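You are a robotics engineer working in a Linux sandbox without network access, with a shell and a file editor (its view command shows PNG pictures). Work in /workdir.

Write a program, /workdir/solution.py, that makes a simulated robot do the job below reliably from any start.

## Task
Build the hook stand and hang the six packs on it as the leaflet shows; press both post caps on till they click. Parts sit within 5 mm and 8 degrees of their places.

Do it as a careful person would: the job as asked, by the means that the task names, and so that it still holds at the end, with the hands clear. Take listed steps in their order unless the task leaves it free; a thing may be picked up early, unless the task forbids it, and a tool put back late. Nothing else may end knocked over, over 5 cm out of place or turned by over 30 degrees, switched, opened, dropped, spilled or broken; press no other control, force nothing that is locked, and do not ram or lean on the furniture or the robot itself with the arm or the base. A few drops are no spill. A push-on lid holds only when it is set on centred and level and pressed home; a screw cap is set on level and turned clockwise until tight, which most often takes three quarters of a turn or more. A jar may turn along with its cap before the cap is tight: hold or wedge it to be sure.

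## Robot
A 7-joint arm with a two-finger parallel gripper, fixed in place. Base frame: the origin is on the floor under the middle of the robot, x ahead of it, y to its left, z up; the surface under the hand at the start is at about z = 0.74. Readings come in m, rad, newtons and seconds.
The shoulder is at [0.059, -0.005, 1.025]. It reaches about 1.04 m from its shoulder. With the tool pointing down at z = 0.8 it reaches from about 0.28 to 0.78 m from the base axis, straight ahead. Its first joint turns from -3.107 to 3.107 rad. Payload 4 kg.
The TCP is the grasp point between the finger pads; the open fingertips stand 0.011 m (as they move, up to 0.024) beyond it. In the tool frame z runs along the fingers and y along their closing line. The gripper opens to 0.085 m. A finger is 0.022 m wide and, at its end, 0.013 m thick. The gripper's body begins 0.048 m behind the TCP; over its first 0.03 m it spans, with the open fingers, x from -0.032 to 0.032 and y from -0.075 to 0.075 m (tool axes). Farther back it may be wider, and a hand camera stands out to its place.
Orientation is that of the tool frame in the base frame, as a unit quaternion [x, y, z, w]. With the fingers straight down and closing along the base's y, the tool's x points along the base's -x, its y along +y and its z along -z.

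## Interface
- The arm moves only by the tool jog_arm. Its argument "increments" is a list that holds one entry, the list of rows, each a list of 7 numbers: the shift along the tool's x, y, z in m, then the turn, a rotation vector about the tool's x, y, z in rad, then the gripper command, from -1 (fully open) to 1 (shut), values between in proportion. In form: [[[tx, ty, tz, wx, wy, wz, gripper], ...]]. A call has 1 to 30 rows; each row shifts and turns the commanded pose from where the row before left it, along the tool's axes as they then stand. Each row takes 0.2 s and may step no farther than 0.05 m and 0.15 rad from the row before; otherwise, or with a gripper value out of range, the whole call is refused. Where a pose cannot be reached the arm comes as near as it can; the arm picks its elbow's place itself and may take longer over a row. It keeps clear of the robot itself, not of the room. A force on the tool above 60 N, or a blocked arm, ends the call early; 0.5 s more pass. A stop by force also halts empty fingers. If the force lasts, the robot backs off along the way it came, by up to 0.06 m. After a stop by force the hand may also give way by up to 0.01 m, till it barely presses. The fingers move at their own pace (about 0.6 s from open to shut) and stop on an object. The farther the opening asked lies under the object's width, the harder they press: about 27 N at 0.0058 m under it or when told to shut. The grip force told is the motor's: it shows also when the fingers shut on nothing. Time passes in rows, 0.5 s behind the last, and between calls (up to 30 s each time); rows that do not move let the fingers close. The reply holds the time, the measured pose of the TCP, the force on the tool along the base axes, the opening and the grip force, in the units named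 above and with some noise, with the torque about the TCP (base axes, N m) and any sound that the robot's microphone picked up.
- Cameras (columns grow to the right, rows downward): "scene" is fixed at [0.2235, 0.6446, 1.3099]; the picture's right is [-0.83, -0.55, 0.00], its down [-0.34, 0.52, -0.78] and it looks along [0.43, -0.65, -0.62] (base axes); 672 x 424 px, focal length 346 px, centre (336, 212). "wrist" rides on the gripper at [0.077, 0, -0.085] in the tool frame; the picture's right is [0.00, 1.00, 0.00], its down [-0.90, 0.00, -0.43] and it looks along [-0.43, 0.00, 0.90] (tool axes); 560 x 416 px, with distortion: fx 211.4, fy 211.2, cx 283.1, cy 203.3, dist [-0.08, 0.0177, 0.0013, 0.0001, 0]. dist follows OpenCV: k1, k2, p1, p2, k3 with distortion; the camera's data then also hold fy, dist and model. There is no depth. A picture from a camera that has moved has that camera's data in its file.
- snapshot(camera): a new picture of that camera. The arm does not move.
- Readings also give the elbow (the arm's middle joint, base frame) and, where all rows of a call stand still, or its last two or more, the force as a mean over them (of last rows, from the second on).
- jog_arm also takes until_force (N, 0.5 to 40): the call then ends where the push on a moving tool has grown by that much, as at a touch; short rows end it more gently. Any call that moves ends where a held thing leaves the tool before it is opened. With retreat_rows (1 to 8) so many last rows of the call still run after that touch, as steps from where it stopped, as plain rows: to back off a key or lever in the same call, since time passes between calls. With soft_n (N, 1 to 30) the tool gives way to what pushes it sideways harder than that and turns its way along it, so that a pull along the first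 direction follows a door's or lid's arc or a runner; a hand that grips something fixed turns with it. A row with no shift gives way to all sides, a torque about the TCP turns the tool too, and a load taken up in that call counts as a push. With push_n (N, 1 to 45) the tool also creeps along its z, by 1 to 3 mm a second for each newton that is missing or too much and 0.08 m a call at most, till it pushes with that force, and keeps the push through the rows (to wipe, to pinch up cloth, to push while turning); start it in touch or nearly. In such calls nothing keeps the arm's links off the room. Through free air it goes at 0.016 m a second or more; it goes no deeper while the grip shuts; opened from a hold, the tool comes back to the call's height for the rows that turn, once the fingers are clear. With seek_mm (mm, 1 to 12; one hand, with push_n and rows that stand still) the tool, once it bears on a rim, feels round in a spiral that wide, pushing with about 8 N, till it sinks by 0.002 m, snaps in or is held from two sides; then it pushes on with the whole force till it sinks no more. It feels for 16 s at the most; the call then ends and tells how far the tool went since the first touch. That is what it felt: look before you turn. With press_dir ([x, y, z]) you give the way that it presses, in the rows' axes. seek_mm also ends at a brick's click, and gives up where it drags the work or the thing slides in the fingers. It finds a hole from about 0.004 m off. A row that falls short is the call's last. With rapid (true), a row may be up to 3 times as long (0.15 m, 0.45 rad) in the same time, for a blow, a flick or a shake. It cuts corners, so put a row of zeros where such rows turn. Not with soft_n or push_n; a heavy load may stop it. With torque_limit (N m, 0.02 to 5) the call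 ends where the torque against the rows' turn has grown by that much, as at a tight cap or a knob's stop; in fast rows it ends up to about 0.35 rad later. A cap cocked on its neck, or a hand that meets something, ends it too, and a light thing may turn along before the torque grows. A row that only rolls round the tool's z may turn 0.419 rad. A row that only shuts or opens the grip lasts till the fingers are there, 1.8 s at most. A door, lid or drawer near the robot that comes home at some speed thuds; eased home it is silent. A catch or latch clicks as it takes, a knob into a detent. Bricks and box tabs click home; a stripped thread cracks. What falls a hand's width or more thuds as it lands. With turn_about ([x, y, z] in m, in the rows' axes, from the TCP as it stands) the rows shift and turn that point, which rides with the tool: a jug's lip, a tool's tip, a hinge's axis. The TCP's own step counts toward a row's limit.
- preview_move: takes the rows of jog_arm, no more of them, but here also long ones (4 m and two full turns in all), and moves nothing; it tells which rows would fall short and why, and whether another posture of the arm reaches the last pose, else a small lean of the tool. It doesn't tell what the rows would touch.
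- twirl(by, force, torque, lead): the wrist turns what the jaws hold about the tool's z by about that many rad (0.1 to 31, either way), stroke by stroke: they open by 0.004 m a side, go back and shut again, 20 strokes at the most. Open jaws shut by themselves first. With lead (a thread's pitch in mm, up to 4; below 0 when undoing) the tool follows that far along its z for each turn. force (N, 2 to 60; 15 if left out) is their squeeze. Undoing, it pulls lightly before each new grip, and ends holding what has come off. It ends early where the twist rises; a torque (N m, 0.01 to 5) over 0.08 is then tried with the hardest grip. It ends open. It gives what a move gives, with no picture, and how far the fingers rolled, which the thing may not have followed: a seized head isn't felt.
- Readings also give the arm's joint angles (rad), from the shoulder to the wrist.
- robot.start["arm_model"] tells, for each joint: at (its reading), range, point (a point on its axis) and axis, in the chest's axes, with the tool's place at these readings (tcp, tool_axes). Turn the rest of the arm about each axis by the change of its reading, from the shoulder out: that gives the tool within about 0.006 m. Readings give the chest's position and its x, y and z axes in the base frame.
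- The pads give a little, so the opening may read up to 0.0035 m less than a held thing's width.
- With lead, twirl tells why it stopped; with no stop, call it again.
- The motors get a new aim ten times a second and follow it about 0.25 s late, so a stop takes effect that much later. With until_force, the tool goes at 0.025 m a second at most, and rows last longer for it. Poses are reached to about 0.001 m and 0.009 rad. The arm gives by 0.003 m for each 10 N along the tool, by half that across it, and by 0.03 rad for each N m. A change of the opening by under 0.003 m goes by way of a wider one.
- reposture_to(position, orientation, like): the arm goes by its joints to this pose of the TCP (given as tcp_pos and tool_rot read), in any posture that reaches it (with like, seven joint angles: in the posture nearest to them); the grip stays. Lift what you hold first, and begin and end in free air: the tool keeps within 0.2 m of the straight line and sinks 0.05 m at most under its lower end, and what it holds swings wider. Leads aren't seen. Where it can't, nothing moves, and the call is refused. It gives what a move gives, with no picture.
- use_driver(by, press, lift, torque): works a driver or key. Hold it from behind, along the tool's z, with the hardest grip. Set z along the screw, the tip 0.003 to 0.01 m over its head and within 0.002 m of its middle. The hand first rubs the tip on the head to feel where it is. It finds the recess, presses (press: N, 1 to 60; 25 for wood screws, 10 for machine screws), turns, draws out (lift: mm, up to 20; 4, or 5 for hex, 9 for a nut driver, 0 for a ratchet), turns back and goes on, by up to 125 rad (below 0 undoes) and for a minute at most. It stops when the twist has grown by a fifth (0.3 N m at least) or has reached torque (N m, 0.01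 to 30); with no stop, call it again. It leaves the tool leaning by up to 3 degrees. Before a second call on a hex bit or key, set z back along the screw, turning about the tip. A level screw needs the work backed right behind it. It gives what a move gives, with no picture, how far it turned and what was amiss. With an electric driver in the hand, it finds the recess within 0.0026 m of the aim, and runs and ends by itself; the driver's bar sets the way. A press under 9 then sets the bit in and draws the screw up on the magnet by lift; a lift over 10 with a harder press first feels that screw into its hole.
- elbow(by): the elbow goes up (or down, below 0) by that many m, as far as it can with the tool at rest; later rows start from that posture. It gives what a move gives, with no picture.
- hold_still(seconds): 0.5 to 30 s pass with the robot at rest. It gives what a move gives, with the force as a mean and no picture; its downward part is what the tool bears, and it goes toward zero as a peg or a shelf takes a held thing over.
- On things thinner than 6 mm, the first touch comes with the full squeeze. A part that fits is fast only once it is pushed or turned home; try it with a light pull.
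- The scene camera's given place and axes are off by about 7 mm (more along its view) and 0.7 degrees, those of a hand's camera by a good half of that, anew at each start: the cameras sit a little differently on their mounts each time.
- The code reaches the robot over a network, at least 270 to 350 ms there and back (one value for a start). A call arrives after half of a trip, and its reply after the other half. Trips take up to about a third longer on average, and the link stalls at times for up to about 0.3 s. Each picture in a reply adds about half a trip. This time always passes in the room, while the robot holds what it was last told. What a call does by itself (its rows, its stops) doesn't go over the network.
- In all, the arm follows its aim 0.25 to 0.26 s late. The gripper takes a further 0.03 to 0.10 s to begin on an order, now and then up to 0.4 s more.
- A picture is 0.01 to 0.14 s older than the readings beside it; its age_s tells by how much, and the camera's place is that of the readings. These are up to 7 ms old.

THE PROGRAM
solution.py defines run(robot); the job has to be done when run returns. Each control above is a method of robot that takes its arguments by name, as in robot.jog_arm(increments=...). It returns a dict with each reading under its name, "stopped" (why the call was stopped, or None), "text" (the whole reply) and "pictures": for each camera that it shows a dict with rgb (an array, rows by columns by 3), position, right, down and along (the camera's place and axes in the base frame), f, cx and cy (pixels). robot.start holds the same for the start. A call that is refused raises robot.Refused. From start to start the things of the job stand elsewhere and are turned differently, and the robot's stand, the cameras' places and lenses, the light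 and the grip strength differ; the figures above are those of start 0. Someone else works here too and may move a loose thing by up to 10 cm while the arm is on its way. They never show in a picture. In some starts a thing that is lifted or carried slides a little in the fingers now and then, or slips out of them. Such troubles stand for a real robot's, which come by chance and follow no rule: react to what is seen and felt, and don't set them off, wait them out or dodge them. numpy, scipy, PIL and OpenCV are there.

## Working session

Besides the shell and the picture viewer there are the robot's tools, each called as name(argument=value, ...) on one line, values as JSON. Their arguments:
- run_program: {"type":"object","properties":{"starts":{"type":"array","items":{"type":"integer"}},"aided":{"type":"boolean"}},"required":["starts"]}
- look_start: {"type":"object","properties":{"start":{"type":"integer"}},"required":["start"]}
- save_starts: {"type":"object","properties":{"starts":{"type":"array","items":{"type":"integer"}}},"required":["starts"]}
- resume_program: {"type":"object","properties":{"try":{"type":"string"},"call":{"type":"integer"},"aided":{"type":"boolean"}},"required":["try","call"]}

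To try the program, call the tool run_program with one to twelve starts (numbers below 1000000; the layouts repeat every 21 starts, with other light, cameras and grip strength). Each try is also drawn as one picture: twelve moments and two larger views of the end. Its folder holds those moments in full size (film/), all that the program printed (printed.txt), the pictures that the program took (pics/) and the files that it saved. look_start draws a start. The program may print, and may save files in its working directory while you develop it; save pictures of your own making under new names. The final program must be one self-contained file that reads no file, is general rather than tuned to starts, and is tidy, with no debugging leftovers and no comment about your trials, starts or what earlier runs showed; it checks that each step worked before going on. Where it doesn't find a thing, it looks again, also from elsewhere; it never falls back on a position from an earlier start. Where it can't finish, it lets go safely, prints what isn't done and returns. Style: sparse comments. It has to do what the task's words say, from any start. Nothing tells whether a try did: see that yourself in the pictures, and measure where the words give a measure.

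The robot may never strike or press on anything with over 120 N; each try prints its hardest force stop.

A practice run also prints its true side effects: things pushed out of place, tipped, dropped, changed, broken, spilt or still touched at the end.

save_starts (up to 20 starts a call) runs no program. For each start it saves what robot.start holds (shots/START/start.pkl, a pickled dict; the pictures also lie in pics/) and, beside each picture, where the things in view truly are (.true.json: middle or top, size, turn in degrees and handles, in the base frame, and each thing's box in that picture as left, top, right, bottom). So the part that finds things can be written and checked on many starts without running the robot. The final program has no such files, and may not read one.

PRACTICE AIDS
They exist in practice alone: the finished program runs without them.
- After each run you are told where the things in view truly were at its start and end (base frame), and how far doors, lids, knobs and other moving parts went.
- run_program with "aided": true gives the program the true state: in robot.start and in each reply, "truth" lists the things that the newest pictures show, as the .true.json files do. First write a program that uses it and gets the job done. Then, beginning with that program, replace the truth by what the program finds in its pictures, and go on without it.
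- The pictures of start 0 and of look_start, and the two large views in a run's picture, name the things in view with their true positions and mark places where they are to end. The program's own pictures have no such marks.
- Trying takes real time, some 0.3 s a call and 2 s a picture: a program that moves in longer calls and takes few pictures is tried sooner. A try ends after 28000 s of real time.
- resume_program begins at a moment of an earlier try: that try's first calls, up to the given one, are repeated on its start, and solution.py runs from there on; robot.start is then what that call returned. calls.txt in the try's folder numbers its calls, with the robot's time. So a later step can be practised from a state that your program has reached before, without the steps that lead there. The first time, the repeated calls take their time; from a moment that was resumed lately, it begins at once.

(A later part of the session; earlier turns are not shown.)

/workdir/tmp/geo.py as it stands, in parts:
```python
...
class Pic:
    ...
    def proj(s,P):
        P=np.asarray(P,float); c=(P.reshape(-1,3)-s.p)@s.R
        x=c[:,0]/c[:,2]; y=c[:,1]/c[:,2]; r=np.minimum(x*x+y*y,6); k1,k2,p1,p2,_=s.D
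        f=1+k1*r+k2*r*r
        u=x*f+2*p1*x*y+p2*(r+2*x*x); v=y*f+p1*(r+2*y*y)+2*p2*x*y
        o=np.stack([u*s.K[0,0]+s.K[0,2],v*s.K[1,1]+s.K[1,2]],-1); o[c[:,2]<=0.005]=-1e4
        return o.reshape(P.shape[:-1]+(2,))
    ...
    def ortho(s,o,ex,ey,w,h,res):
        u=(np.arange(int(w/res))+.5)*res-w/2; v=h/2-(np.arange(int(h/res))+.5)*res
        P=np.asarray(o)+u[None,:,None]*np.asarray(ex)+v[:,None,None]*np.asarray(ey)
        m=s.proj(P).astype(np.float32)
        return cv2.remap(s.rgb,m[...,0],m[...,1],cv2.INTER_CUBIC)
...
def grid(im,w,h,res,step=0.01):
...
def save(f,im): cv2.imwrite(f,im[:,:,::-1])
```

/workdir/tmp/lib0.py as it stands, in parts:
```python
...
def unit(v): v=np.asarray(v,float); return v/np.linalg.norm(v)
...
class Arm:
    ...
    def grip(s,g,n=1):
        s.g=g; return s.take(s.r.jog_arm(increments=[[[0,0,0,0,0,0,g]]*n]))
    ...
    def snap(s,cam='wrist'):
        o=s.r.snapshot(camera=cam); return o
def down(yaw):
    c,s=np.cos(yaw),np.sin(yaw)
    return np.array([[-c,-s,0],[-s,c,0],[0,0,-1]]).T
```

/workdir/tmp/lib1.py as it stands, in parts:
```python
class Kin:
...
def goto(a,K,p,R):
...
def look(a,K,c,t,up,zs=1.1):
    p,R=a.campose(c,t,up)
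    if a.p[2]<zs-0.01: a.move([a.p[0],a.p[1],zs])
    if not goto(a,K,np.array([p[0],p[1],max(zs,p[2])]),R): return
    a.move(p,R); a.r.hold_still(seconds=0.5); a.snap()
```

run_program(starts=[21])

```text
start 21: the program ran to its end; ended at 96 s after 52 calls; force stops 0; side effects: none; picture: runs/004_start21/film.png
truly, at the start (base frame, m): hook stand base middle [0.509, 0.039, 0.763], turned 177.0 degrees; notched bar middle [0.465, -0.153, 0.763], turned -1.0 degrees; stand post middle [0.502, -0.286, 0.845], turned -91.0 degrees; stand post middle [0.582, -0.288, 0.845], turned -91.0 degrees; display hook middle [0.726, 0.488, 0.758], turned 107.0 degrees; rim block pack middle [0.685, 0.266, 0.78], turned 92.0 degrees; rim block pack middle [0.418, 0.171, 0.789], turned 119.0 degrees; display hook middle [0.495, 0.479, 0.765], turned -158.0 degrees; drain powder pack middle [0.559, 0.205, 0.789], turned 77.0 degrees; drain powder pack middle [0.496, 0.189, 0.789], turned -137.0 degrees; display hook middle [0.534, 0.321, 0.766], turned -112.0 degrees; camphor tablet pack middle [0.349, 0.203, 0.789], turned 110.0 degrees; camphor tablet pack middle [0.76, 0.315, 0.789], turned -140.0 degrees; header sign middle [0.463, -0.218, 0.801], turned -1.0 degrees; post cap middle [0.614, -0.306, 0.758], turned 6.0 degrees; post cap middle [0.385, -0.079, 0.75], turned 172.0 degrees
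truly, at the end (base frame, m): hook stand base middle [0.509, 0.039, 0.763], turned 177.0 degrees; notched bar middle [0.465, -0.153, 0.763], turned -1.0 degrees; stand post middle [0.502, -0.286, 0.845], turned -91.0 degrees; stand post middle [0.582, -0.288, 0.845], turned -91.0 degrees; display hook middle [0.726, 0.488, 0.758], turned 107.0 degrees; rim block pack middle [0.685, 0.266, 0.78], turned 92.0 degrees; rim block pack middle [0.418, 0.171, 0.789], turned 119.0 degrees; display hook middle [0.495, 0.479, 0.765], turned -158.0 degrees; drain powder pack middle [0.559, 0.205, 0.789], turned 77.0 degrees; drain powder pack middle [0.496, 0.189, 0.789], turned -137.0 degrees; display hook middle [0.534, 0.321, 0.766], turned -112.0 degrees; camphor tablet pack middle [0.349, 0.203, 0.789], turned 110.0 degrees; camphor tablet pack middle [0.76, 0.315, 0.789], turned -140.0 degrees; header sign middle [0.463, -0.218, 0.801], turned -1.0 degrees; post cap middle [0.614, -0.306, 0.758], turned 6.0 degrees; post cap middle [0.385, -0.079, 0.75], turned 172.0 degrees
goto [0.675 0.025 1.01 ] [ 0.04  0.35  0.02  1.93 -1.36  0.03 -1.77] 0.0 [0.054, 0.351, 0.04, 1.932, -1.353, 0.045, -1.772] 5.5 [ 0.0001 -0.0001  0.0002] None
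goto [0.521 0.457 1.1  ] [ 0.62  0.87 -0.87  0.52 -2.37 -1.75 -0.62] 0.0 [0.621, 0.878, -0.911, 0.511, -2.332, -1.765, -0.634] 42.0 [-0.0002  0.0001 -0.0007] None
refused [0.492 0.445 1.1  ] [ 0.76  1.26  0.04  0.08 -0.15  1.99 -0.48] 0.14305435032934388 it found no way there; nothing moved
goto [0.5   0.466 1.1  ] [ 0.62  0.98 -1.07  0.28 -2.38 -1.92  1.  ] 0.0 [0.621, 0.984, -1.124, 0.271, -2.32, -1.93, 0.995] 55.6 [ 0.      0.0004 -0.0001] None
move [0.5003 0.4659 0.82  ] got [0.5036 0.4639 0.8222] 0.003 None
refused [0.512 0.436 1.1  ] [ 0.83  1.09  0.21  0.08 -0.02  1.99  1.21] 0.13011437090991576 it found no way there; nothing moved
goto [ 0.365 -0.16   1.1  ] [-0.38  0.04  0.    1.65  0.12  1.4   1.94] 0.0 [-0.361, 0.037, 0.023, 1.655, 0.119, 1.403, 1.932] 73.8 [-0.0003 -0.0003 -0.0001] None
goto [ 0.465 -0.16   1.1  ] [-0.3   0.26 -0.01  1.38  0.12  1.46  1.85] 0.0 [-0.318, 0.267, -0.028, 1.381, 0.126, 1.463, 1.847] 82.6 [ 0.0002 -0.0002  0.    ] None
goto [ 0.565 -0.16   1.1  ] [-0.24  0.51 -0.    1.01  0.12  1.59  1.81] 0.0 [-0.26, 0.515, -0.038, 1.007, 0.138, 1.595, 1.801] 91.3 [-0.     -0.0005 -0.0001] None
```

```bash
cd /workdir; ls runs; cat runs/*start21/printed.txt; ls runs/*start21/pics/*.png
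```

```text
003_start0
004_start21
goto [0.675 0.025 1.01 ] [ 0.04  0.35  0.02  1.93 -1.36  0.03 -1.77] 0.0 [0.054, 0.351, 0.04, 1.932, -1.353, 0.045, -1.772] 5.5 [ 0.0001 -0.0001  0.0002] None
goto [0.521 0.457 1.1  ] [ 0.62  0.87 -0.87  0.52 -2.37 -1.75 -0.62] 0.0 [0.621, 0.878, -0.911, 0.511, -2.332, -1.765, -0.634] 42.0 [-0.0002  0.0001 -0.0007] None
refused [0.492 0.445 1.1  ] [ 0.76  1.26  0.04  0.08 -0.15  1.99 -0.48] 0.14305435032934388 it found no way there; nothing moved
goto [0.5   0.466 1.1  ] [ 0.62  0.98 -1.07  0.28 -2.38 -1.92  1.  ] 0.0 [0.621, 0.984, -1.124, 0.271, -2.32, -1.93, 0.995] 55.6 [ 0.      0.0004 -0.0001] None
move [0.5003 0.4659 0.82  ] got [0.5036 0.4639 0.8222] 0.003 None
refused [0.512 0.436 1.1  ] [ 0.83  1.09  0.21  0.08 -0.02  1.99  1.21] 0.13011437090991576 it found no way there; nothing moved
goto [ 0.365 -0.16   1.1  ] [-0.38  0.04  0.    1.65  0.12  1.4   1.94] 0.0 [-0.361, 0.037, 0.023, 1.655, 0.119, 1.403, 1.932] 73.8 [-0.0003 -0.0003 -0.0001] None
goto [ 0.465 -0.16   1.1  ] [-0.3   0.26 -0.01  1.38  0.12  1.46  1.85] 0.0 [-0.318, 0.267, -0.028, 1.381, 0.126, 1.463, 1.847] 82.6 [ 0.0002 -0.0002  0.    ] None
goto [ 0.565 -0.16   1.1  ] [-0.24  0.51 -0.    1.01  0.12  1.59  1.81] 0.0 [-0.26, 0.515, -0.038, 1.007, 0.138, 1.595, 1.801] 91.3 [-0.     -0.0005 -0.0001] None
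runs/004_start21/pics/000_scene.png
runs/004_start21/pics/000_wrist.png
runs/004_start21/pics/004_wrist.png
runs/004_start21/pics/008_wrist.png
runs/004_start21/pics/011_wrist.png
runs/004_start21/pics/015_wrist.png
runs/004_start21/pics/018_wrist.png
runs/004_start21/pics/022_wrist.png
runs/004_start21/pics/025_wrist.png
runs/004_start21/pics/029_wrist.png
runs/004_start21/pics/036_wrist.png
runs/004_start21/pics/044_wrist.png
runs/004_start21/pics/052_wrist.png
runs/004_start21/pics/059_wrist.png
runs/004_start21/pics/065_wrist.png
```

```bash
cd /workdir; python3 - <<'E'
import cv2,numpy as np
ims=[cv2.resize(cv2.imread(f'runs/004_start21/pics/{k:03d}_wrist.png')[::-1,::-1][110:,80:480],None,fx=1.6,fy=1.6,interpolation=cv2.INTER_CUBIC) for k in (11,8,18,15,22,25,29,4)]
ims.append(ims[0]*0)
cv2.imwrite('tmp/a.png',np.vstack([np.hstack(ims[i:i+3]) for i in (0,3,6)]))
ims=[cv2.resize(cv2.imread(f'runs/004_start21/pics/{k:03d}_wrist.png')[60:330,100:460],None,fx=1.8,fy=1.8,interpolation=cv2.INTER_CUBIC) for k in (36,44,52,59,65)]
ims.append(ims[0]*0)
cv2.imwrite('tmp/b.png',np.vstack([np.hstack(ims[i:i+3]) for i in (0,3)]))
E
```

```text
(no output)
```

View /workdir/tmp/a.png

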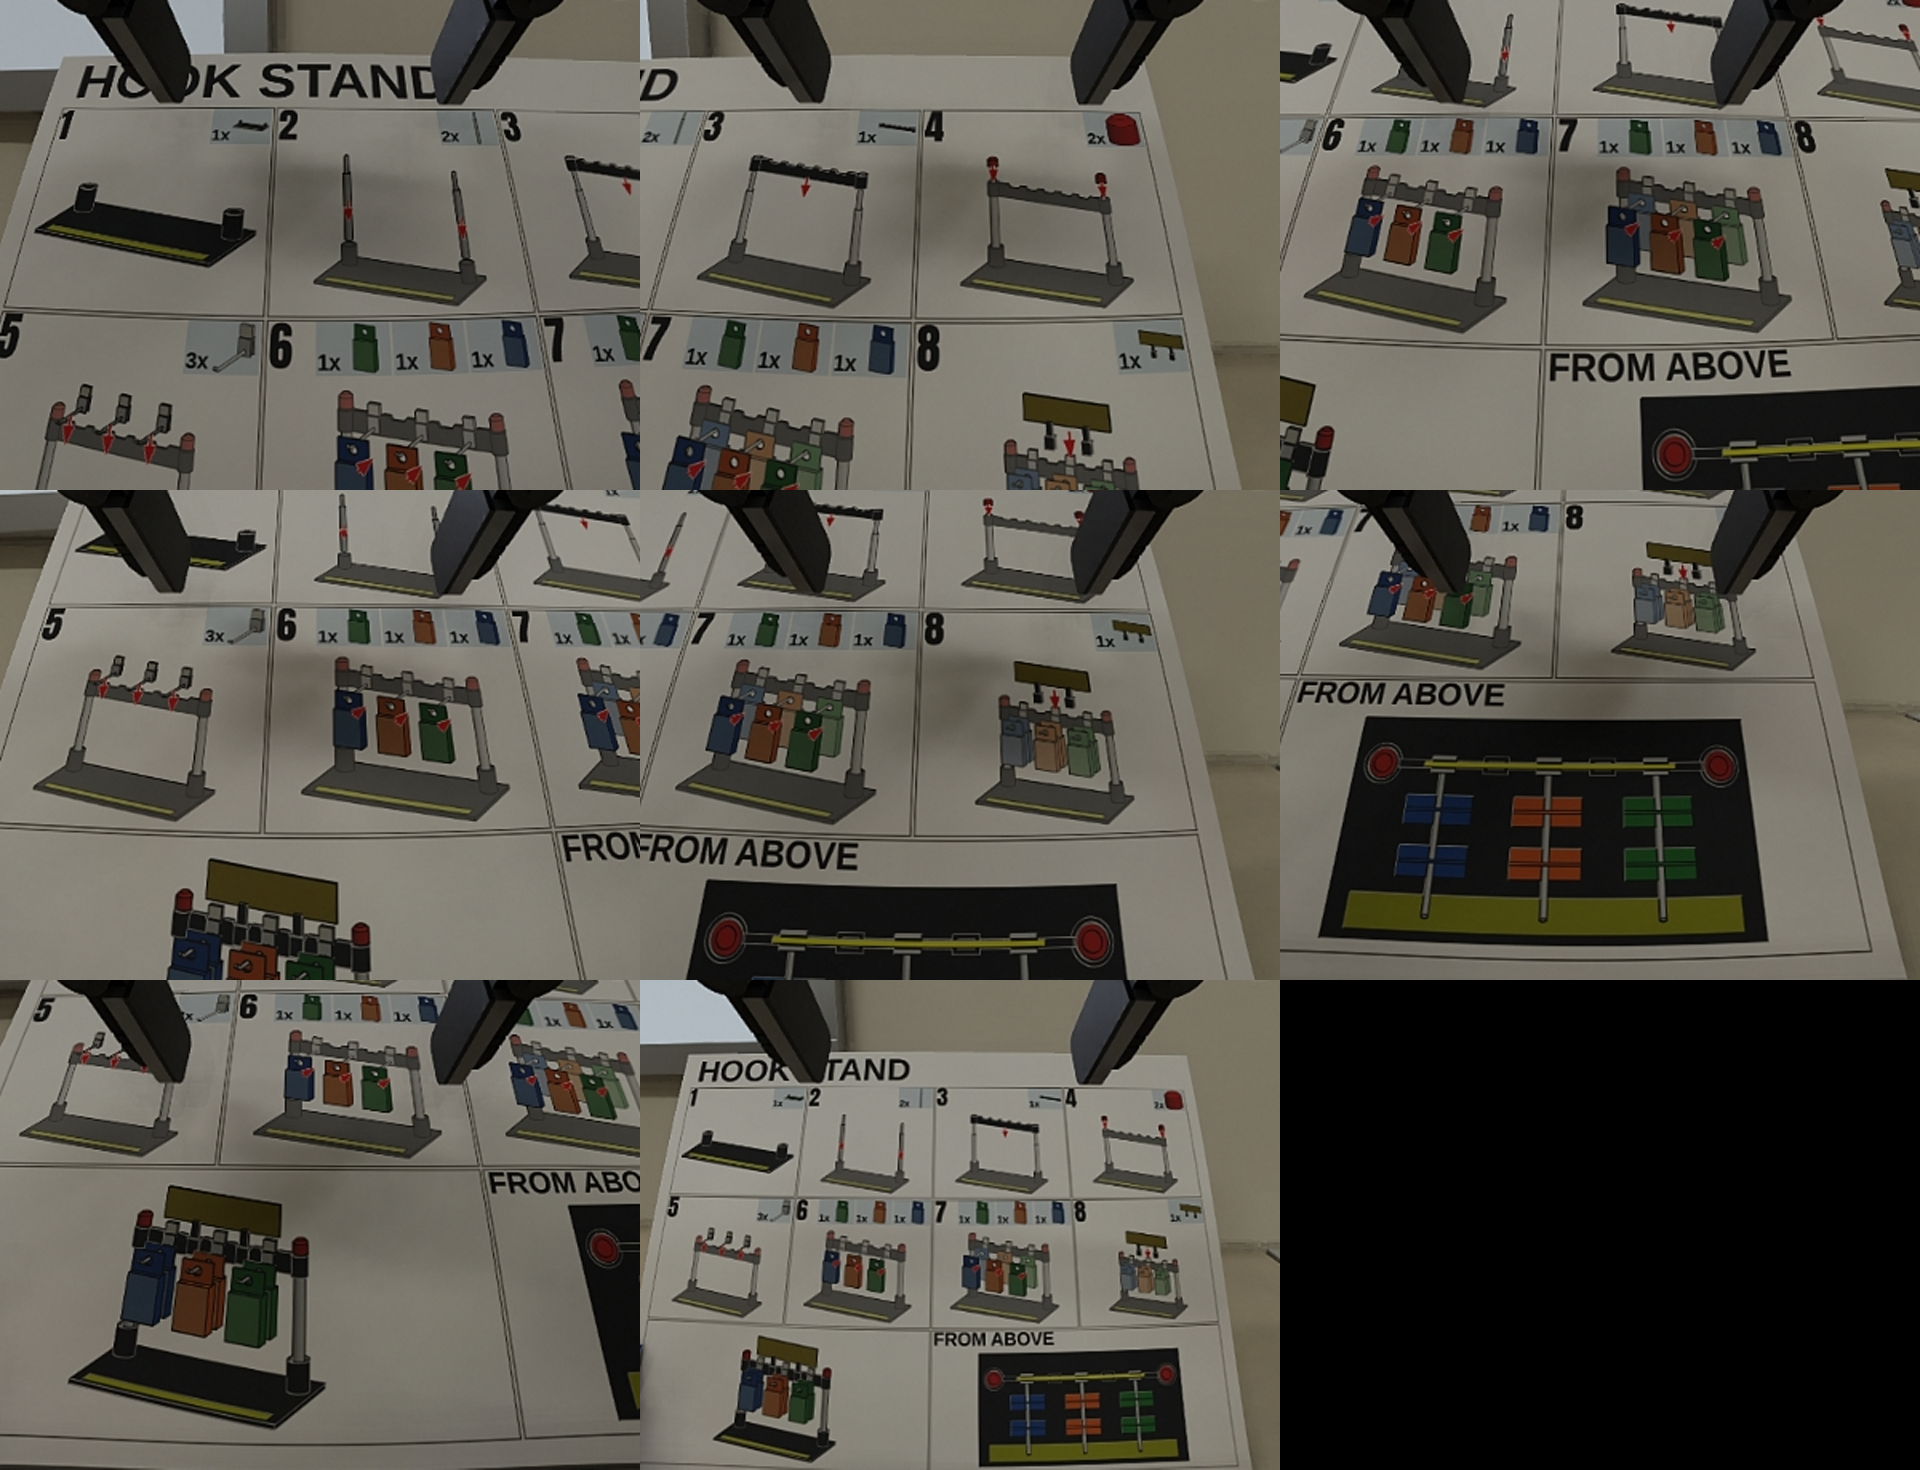

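View /workdir/tmp/b.png

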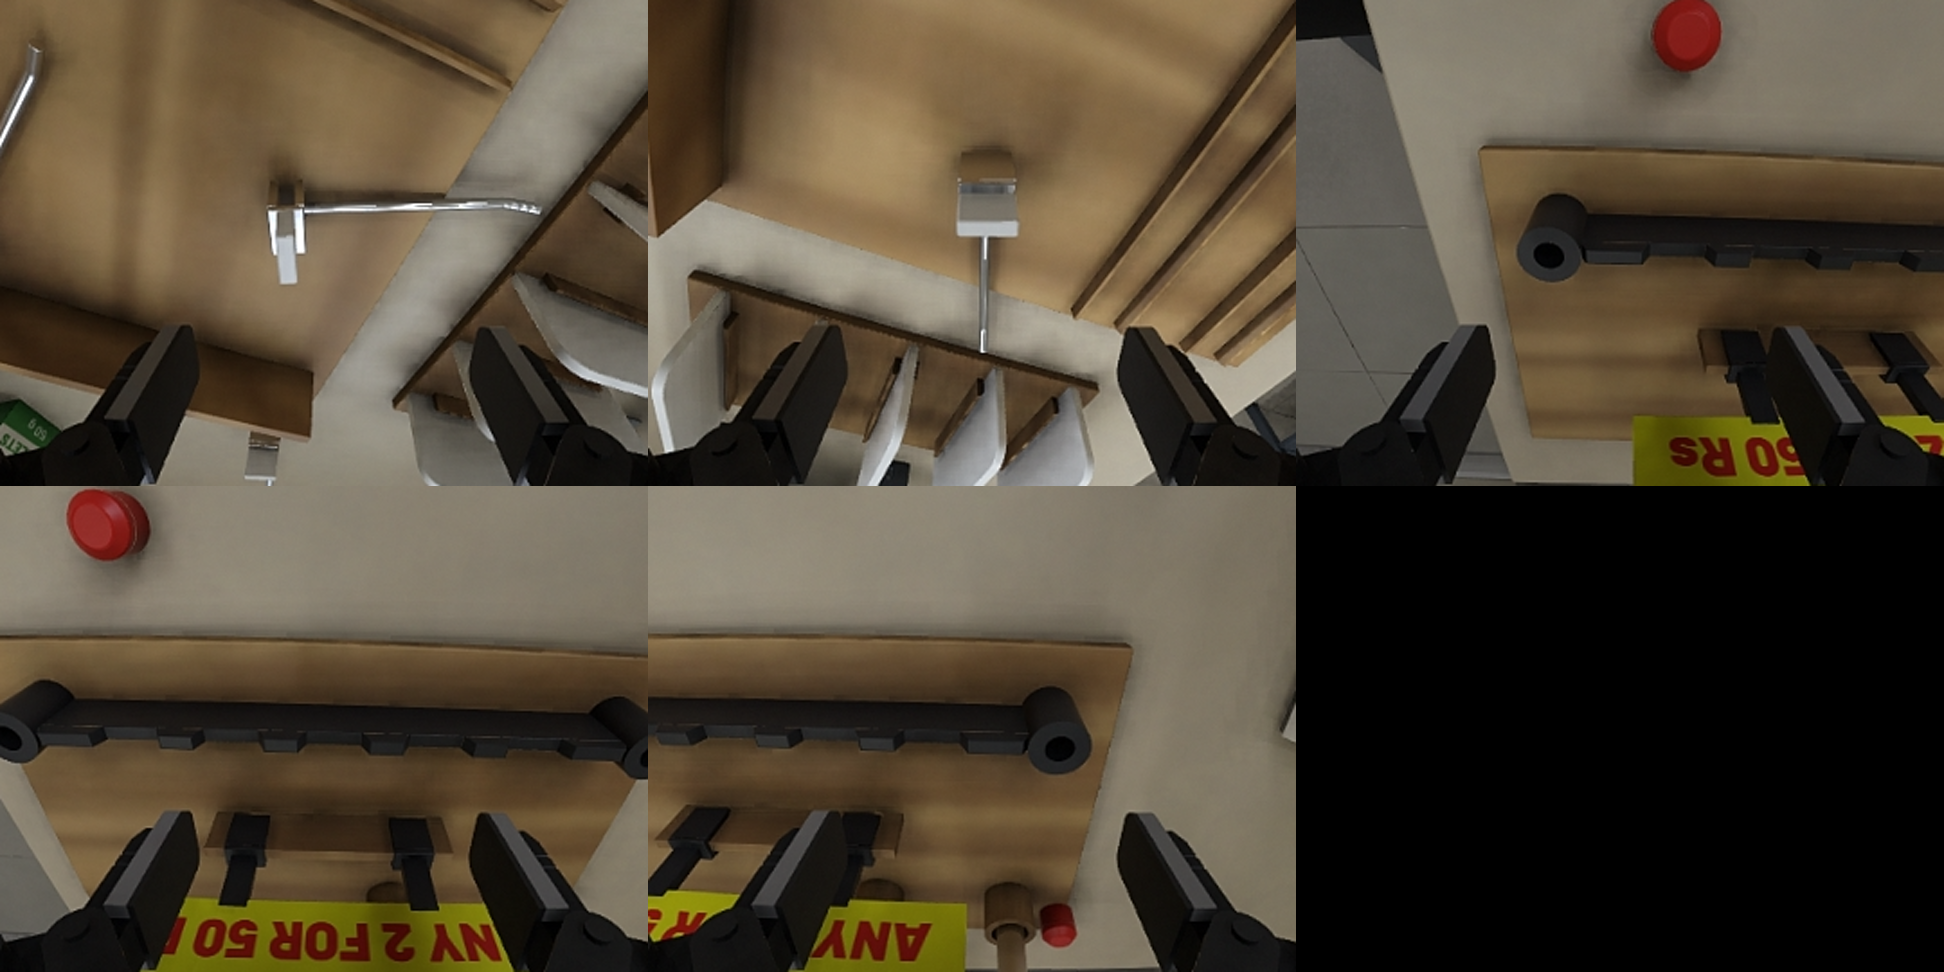

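```bash
cd /workdir; python3 - <<'E'
import sys; sys.path.insert(0,'tmp')
from geo import *
p=Pic('runs/004_start21/pics/025_wrist.png')
f=lambda x,y:(559-(80+(x-1280)/1.6),415-(110+(y-490)/1.6))
cs=np.array([f(1365,716),f(1741,718),f(1768,941),f(1319,937)])
g=cv2.cvtColor(p.rgb,cv2.COLOR_RGB2GRAY)
cs=cv2.cornerSubPix(g,cs.astype(np.float32).reshape(-1,1,2),(3,3),(-1,-1),(3,30,1e-3)).reshape(-1,2)
n=cv2.undistortPoints(cs.reshape(-1,1,2),p.K,p.D).reshape(-1,2)
H=cv2.getPerspectiveTransform(np.float32([[-.15,.075],[.15,.075],[.15,-.075],[-.15,-.075]]),n.astype(np.float32))
res=0.0002;w,h=0.31,0.16
u=(np.arange(int(w/res))+.5)*res-w/2; v=h/2-(np.arange(int(h/res))+.5)*res
U,V=np.meshgrid(u,v); q=np.stack([U,V,np.ones_like(U)],-1)@H.T; q=q/q[...,2:]
m=p.proj(p.p+q@p.R.T).astype(np.float32)
im=cv2.remap(p.rgb,m[...,0],m[...,1],cv2.INTER_CUBIC); im=(255*(im/255.)**0.6).astype(np.uint8)
save('tmp/a.png',grid(im,w,h,res))
def prof(x0,x1,axis):
    pass
col=im[:,int((0.015+w/2)/res)].astype(int); o=(col[:,0]-col[:,2]>60); e=np.nonzero(np.diff(o))[0]; print('y edges',(h/2-e*res).round(4))
for y in (0.008,-0.025,-0.055):
    row=im[int((h/2-y)/res)].astype(int); o=(row.max(1)-row.min(1)>35); e=np.nonzero(np.diff(o))[0]; print(y,(e*res-w/2).round(4))
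r=(im[...,0].astype(int)-im[...,1]>50)&(V>0.03)
for sg in(-1,1): k=r&(U*sg>0.1); print(U[k].mean(),V[k].mean())
E
```

```text
y edges [ 0.041   0.0378  0.017   0.0078  0.0072 -0.0018 -0.017  -0.0354 -0.0482
 -0.0674]
0.008 [-0.103  -0.0884 -0.0882 -0.0876 -0.087  -0.0866 -0.086  -0.0856 -0.0752
 -0.0736 -0.072  -0.0592 -0.0588 -0.0584 -0.0244  0.0246]
-0.025 [-0.1034 -0.0844 -0.084  -0.0838 -0.0754 -0.0568 -0.025  -0.0014  0.0016
  0.025   0.068   0.0684  0.0686  0.0688  0.0734  0.0752  0.0858  0.0862
  0.0864  0.0972  0.0978  0.098 ]
-0.055 [-0.1346 -0.0824 -0.0774 -0.0022  0.0024  0.0778  0.0822  0.1354]
-0.12730979099452938 0.03972825080656474
0.1287124378109453 0.03946934770591486
```

View /workdir/tmp/a.png

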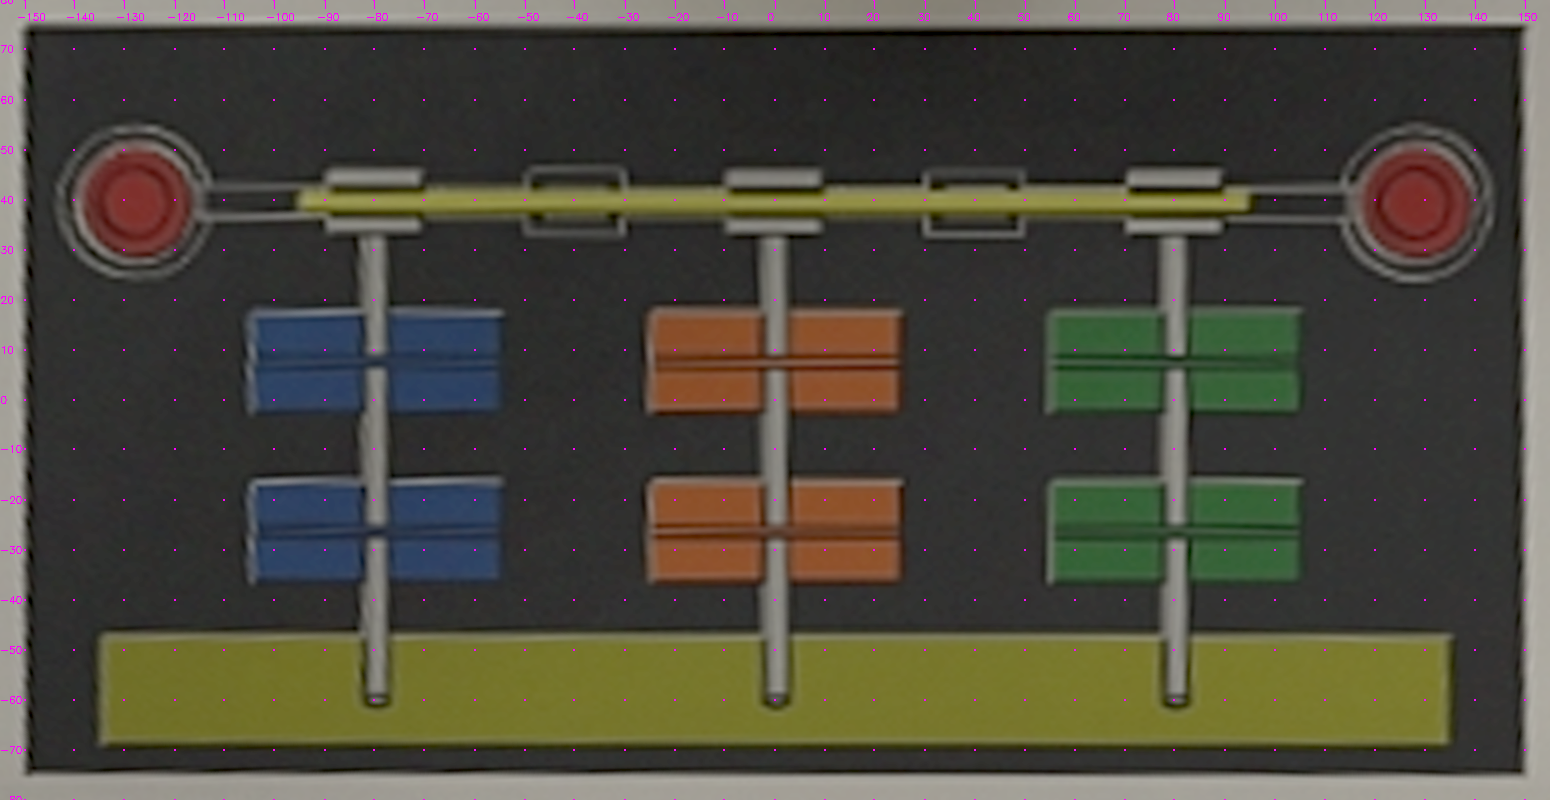

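```bash
cd /workdir
which gcc cc g++ clang; python3 -m pip list 2>/dev/null | head -30
cat tmp/lib0.py tmp/lib1.py > solution.py; cat >> solution.py <<'E'
def run(robot):
    a=Arm(robot); K=Kin(robot.start); Z=np.array([0,0,1.])
    sc=robot.start['pictures']['scene']
    t=sc['position']+sc['along']*0.36+sc['down']*0.0
    az=np.arctan2(sc['along'][1],sc['along'][0])
    for k,g in ((0,-1),(1,-1),(1,0),(1,1),(2,1)):
        y=az-np.pi/2+k*np.pi/2
        if a.g!=g: a.grip(g)
        if goto(a,K,t-Z*0.06,down(y)): a.snap('scene'); a.snap()
    a.grip(-1)
    def view(t,d,el,dist=0.14,zs=1.02):
        t=np.array(t); d=unit(d); v=d*np.cos(el)+Z*np.sin(el)
        look(a,K,t+v*dist,t-(d*np.sin(el)-Z*np.cos(el))*0.025,d,zs)
    view([0.566,0.247,0.75],[-1,0,0],1.4,0.135)
    view([0.566,0.247,0.75],[0,-1,0],1.4,0.135)
    view([0.566,0.247,0.75],[-1,-1,0],1.0,0.145)
    view([0.749,0.516,0.75],[-1,-0.6,0],1.0,0.17)
    view([0.529,0.352,0.81],[-0.2,-1,0],0.7,0.15)
    view([0.628,-0.275,0.91],[-1,0,0],0.5,0.19,1.06)
    view([0.628,-0.275,0.91],[0,1,0],0.5,0.16,1.06)
    view([0.548,-0.208,0.79],[0,1,0],0.5,0.17,1.06)
    view([0.529,-0.358,0.76],[0,-1,0],0.7,0.17,1.06)
    view([0.44,0.05,0.77],[0,1,0],1.0,0.15,1.06)
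E
```

```text
which: no gcc in (/usr/local/sbin:/usr/local/bin:/usr/sbin:/usr/bin:/sbin:/bin)
which: no cc in (/usr/local/sbin:/usr/local/bin:/usr/sbin:/usr/bin:/sbin:/bin)
which: no g++ in (/usr/local/sbin:/usr/local/bin:/usr/sbin:/usr/bin:/sbin:/bin)
which: no clang in (/usr/local/sbin:/usr/local/bin:/usr/sbin:/usr/bin:/sbin:/bin)
```

run_program(starts=[14])

```text
start 14: the program ran to its end; ended at 119 s after 53 calls; force stops 0; side effects: none; picture: runs/005_start14/film.png
truly, at the start (base frame, m): hook stand base middle [0.555, 0.056, 0.763], turned 164.0 degrees; notched bar middle [0.529, -0.358, 0.755], turned 169.0 degrees; stand post middle [0.588, -0.275, 0.845], turned -90.0 degrees; stand post middle [0.668, -0.275, 0.845], turned -90.0 degrees; display hook middle [0.566, 0.247, 0.75], turned 32.0 degrees; rim block pack middle [0.444, 0.383, 0.797], turned 83.0 degrees; rim block pack middle [0.529, 0.352, 0.797], turned 174.0 degrees; display hook middle [0.717, 0.374, 0.762], turned -58.0 degrees; drain powder pack middle [0.396, 0.551, 0.789], turned 168.0 degrees; drain powder pack middle [0.348, 0.393, 0.789], turned -2.0 degrees; display hook middle [0.455, 0.306, 0.762], turned 82.0 degrees; camphor tablet pack middle [0.749, 0.516, 0.75], turned -69.0 degrees; camphor tablet pack middle [0.355, 0.291, 0.789], turned 98.0 degrees; header sign middle [0.548, -0.208, 0.801], turned 0.0 degrees; post cap middle [0.359, -0.12, 0.75], turned 2.0 degrees; post cap middle [0.572, -0.165, 0.758], turned 72.0 degrees
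truly, at the end (base frame, m): hook stand base middle [0.555, 0.056, 0.763], turned 164.0 degrees; notched bar middle [0.529, -0.358, 0.755], turned 169.0 degrees; stand post middle [0.588, -0.275, 0.845], turned -90.0 degrees; stand post middle [0.668, -0.275, 0.845], turned -90.0 degrees; rim block pack middle [0.444, 0.383, 0.797], turned 83.0 degrees; display hook middle [0.717, 0.374, 0.762], turned -58.0 degrees; drain powder pack middle [0.396, 0.551, 0.789], turned 168.0 degrees; drain powder pack middle [0.348, 0.393, 0.789], turned -2.0 degrees; display hook middle [0.455, 0.306, 0.762], turned 82.0 degrees; camphor tablet pack middle [0.749, 0.516, 0.75], turned -69.0 degrees; camphor tablet pack middle [0.355, 0.291, 0.789], turned 98.0 degrees; header sign middle [0.548, -0.208, 0.801], turned 0.0 degrees; post cap middle [0.359, -0.12, 0.75], turned 2.0 degrees; post board middle [0.548, -0.213, 0.757], turned -90.0 degrees; pack board middle [0.535, 0.377, 0.764], turned -90.0 degrees; hook stand leaflet middle [0.852, 0.06, 0.873], turned -92.0 degrees
goto [ 0.349 -0.314  1.123] [-1.56  0.57 -1.36  1.26  0.56  1.72  2.86] 0.0 [-1.55, 0.555, -1.333, 1.26, 0.539, 1.712, 2.878] 5.1 [ 0.     -0.0004  0.0002] None
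refused [ 0.349 -0.314  1.123] [-0.18  0.35  0.98  1.32  2.85 -1.62  2.08] 5.059662820411379e-16 it found no way there; nothing moved
refused [ 0.349 -0.314  1.123] [-0.18  0.35  0.98  1.32  2.85 -1.62  2.08] 5.059662820411379e-16 it found no way there; nothing moved
refused [ 0.349 -0.314  1.123] [-0.18  0.35  0.98  1.32  2.85 -1.62  2.08] 5.059662820411379e-16 it found no way there; nothing moved
goto [ 0.349 -0.314  1.123] [-0.77  0.27  0.09  1.29 -0.02  1.58  0.25] 0.0 [-0.775, 0.272, 0.075, 1.29, -0.019, 1.585, 0.243] 20.1 [ 0.0003  0.0001 -0.0004] None
goto [0.612 0.247 1.02 ] [ 0.27  0.89 -0.46  0.62  0.31  1.76  2.6 ] 0.0 [0.265, 0.894, -0.499, 0.621, 0.34, 1.759, 2.587] 31.1 [-0.0002  0.0002 -0.0003] None
goto [0.566 0.293 1.02 ] [ 0.27  0.87 -0.86  0.83 -2.46 -1.72  0.71] 0.0 [0.269, 0.871, -0.883, 0.829, -2.445, -1.717, 0.702] 50.4 [ 0.0007 -0.0001 -0.0001] None
goto [0.58  0.261 1.02 ] [-0.19  0.76 -1.21  1.33 -2.39 -1.21 -0.18] 0.0 [-0.182, 0.754, -1.192, 1.333, -2.396, -1.206, -0.18] 60.7 [-0.0004 -0.0001  0.    ] None
refused [0.753 0.519 1.02 ] [ 0.32  1.36  1.05  0.08 -1.3   1.76 -3.  ] 0.315754963599384 it found no way there; nothing moved
goto [0.528 0.349 1.02 ] [-0.31  0.94 -1.51  1.51 -2.33 -0.98  0.24] 0.0 [-0.307, 0.942, -1.506, 1.511, -2.332, -0.974, 0.236] 70.8 [-0.      0.0001 -0.0001] None
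goto [ 0.576 -0.275  1.06 ] [-0.71  0.31  0.04  1.73 -0.85  0.69 -1.84] 0.0 [-0.663, 0.307, 0.098, 1.73, -0.869, 0.696, -1.822] 84.6 [-0.0002  0.     -0.0003] None
goto [ 0.628 -0.249  1.06 ] [-0.17  0.69 -0.23  1.12 -2.2  -1.44 -1.76] 0.0 [-0.159, 0.686, -0.209, 1.134, -2.208, -1.426, -1.765] 97.4 [ 0.0001  0.0001 -0.0001] None
goto [ 0.548 -0.173  1.06 ] [-0.    0.5  -0.14  1.45 -2.3  -1.4  -1.93] 0.0 [0.009, 0.492, -0.126, 1.457, -2.297, -1.4, -1.93] 104.8 [-0.0006  0.0002  0.0011] None
refused [ 0.529 -0.377  1.06 ] [-0.86  1.42 -0.04  0.08 -0.55  1.99 -1.23] 0.22947999900136098 it found no way there; nothing moved
goto [0.44  0.033 1.06 ] [-0.07  0.26 -0.49  1.58 -2.75 -1.46 -2.06] 0.0 [-0.031, 0.258, -0.443, 1.583, -2.763, -1.456, -2.046] 114.5 [-0.0004  0.0008  0.0004] None
```

```bash
cd /workdir; ls runs/005_start14/pics/*.png | xargs -n1 basename | tr '\n' ' '; python3 - <<'E'
import cv2,numpy as np,glob
fs=sorted(glob.glob('runs/005_start14/pics/*wrist.png'))[3:]
ims=[cv2.resize(cv2.imread(f)[::-1,::-1][90:390,120:440],None,fx=1.5,fy=1.5,interpolation=cv2.INTER_CUBIC) for f in fs]
for i,f in zip(ims,fs): cv2.putText(i,f[-13:-10],(3,14),0,.5,(0,255,255))
while len(ims)%4: ims.append(ims[0]*0)
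cv2.imwrite('tmp/a.png',np.vstack([np.hstack(ims[i:i+4]) for i in range(0,len(ims),4)]))
fs=sorted(glob.glob('runs/005_start14/pics/*scene.png'))[1:]
cv2.imwrite('tmp/b.png',np.hstack([cv2.resize(cv2.imread(f)[:330,180:500],None,fx=2,fy=2,interpolation=cv2.INTER_CUBIC) for f in fs]))
E
```

```text
000_scene.png 000_wrist.png 003_scene.png 004_wrist.png 013_scene.png 014_wrist.png 020_wrist.png 027_wrist.png 034_wrist.png 041_wrist.png 048_wrist.png 054_wrist.png 060_wrist.png 068_wrist.png 
```

View /workdir/tmp/a.png

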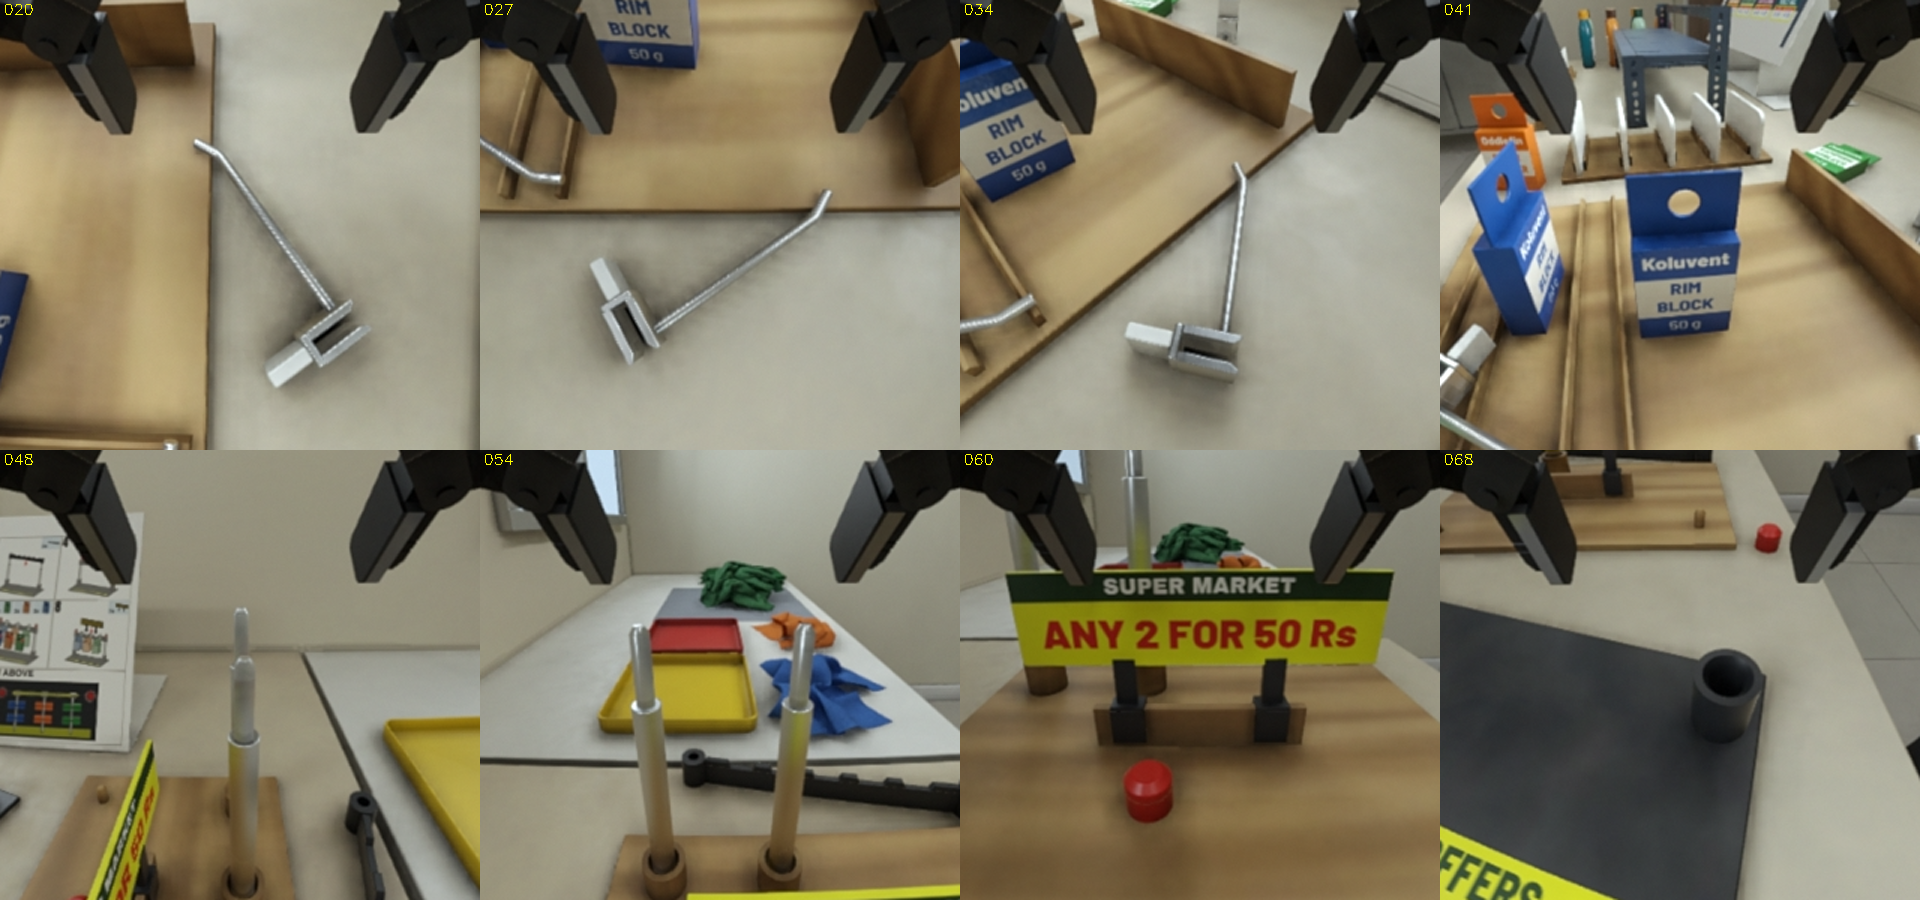

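View /workdir/tmp/b.png

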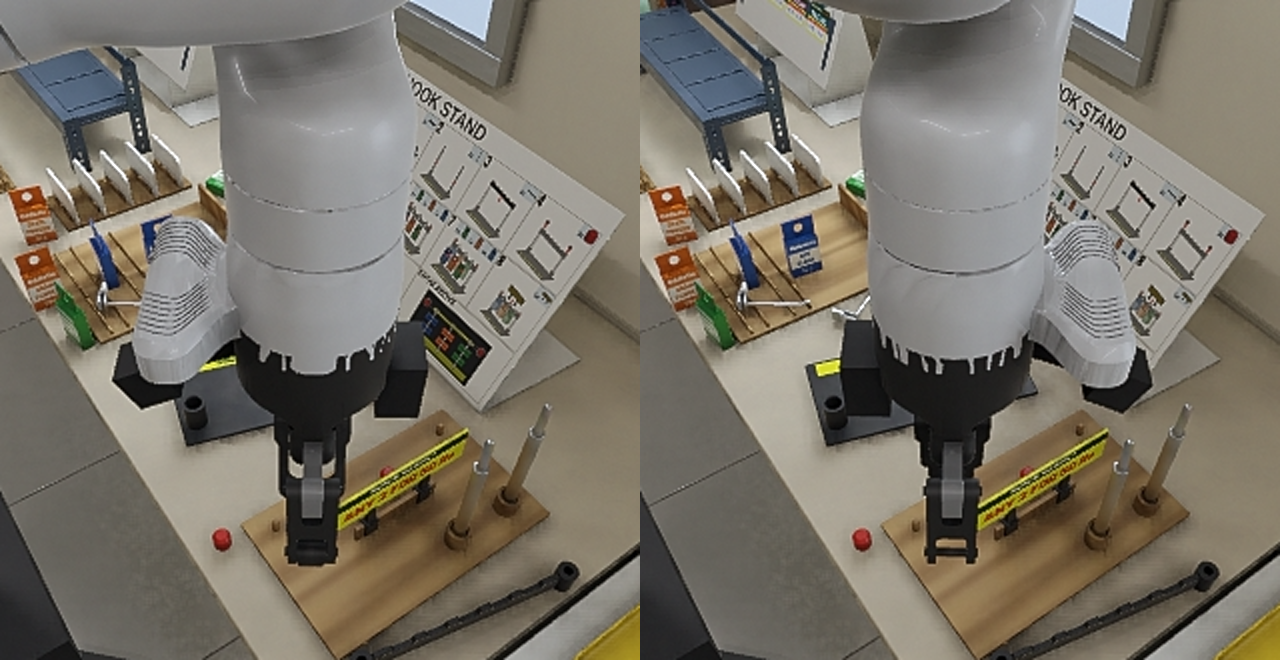

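```bash
cd /workdir; python3 - <<'E'
import sys; sys.path.insert(0,'tmp')
from geo import *
from scipy.optimize import least_squares
P=lambda k,r='005_start14':Pic(f'runs/{r}/pics/{k:03d}_wrist.png')
Z=np.array([0,0,1.])
def ax(y): y=np.radians(y); return np.array([np.cos(y),np.sin(y),0]),np.array([-np.sin(y),np.cos(y),0])
ex,ey=ax(32)
out=[]
for z in (0.759,0.752):
    out.append(grid(P(27 if z<0.755 else 20).ortho([0.566,0.247,z],-ex,-ey,0.13,0.06,0.000125),0.13,0.06,0.000125,0.005))
a=np.vstack(out)
ex,ey=ax(174)
b=grid(P(41).ortho(np.array([0.529,0.352,0.797]),-ex,Z,0.08,0.12,0.000125),0.08,0.12,0.000125,0.005)
save('tmp/a.png',np.hstack([a[:960],b[:960]]))
a=grid(P(54).ortho([0.628,-0.275,0.86],[-1,0,0],Z,0.12,0.2,0.00025),0.12,0.2,0.00025,0.01)
b=grid(P(60).ortho([0.548,-0.208,0.801],[-1,0,0],Z,0.22,0.12,0.00025),0.22,0.12,0.00025,0.01)
ex,ey=ax(-1)
c=P(59,'004_start21').ortho(np.array([0.465,-0.153,0.763])+ey*0.003,-ex,Z,0.3,0.05,0.00025); c=(255*(c/255.)**0.5).astype(np.uint8)
c=grid(c,0.3,0.05,0.00025,0.01)
M=np.zeros((800,1680,3),np.uint8); M[:,:480]=a; M[:480,480:480+880]=b; M[500:700,480:480+c.shape[1]]=c
save('tmp/b.png',M)
E
```

```text
(no output)
```

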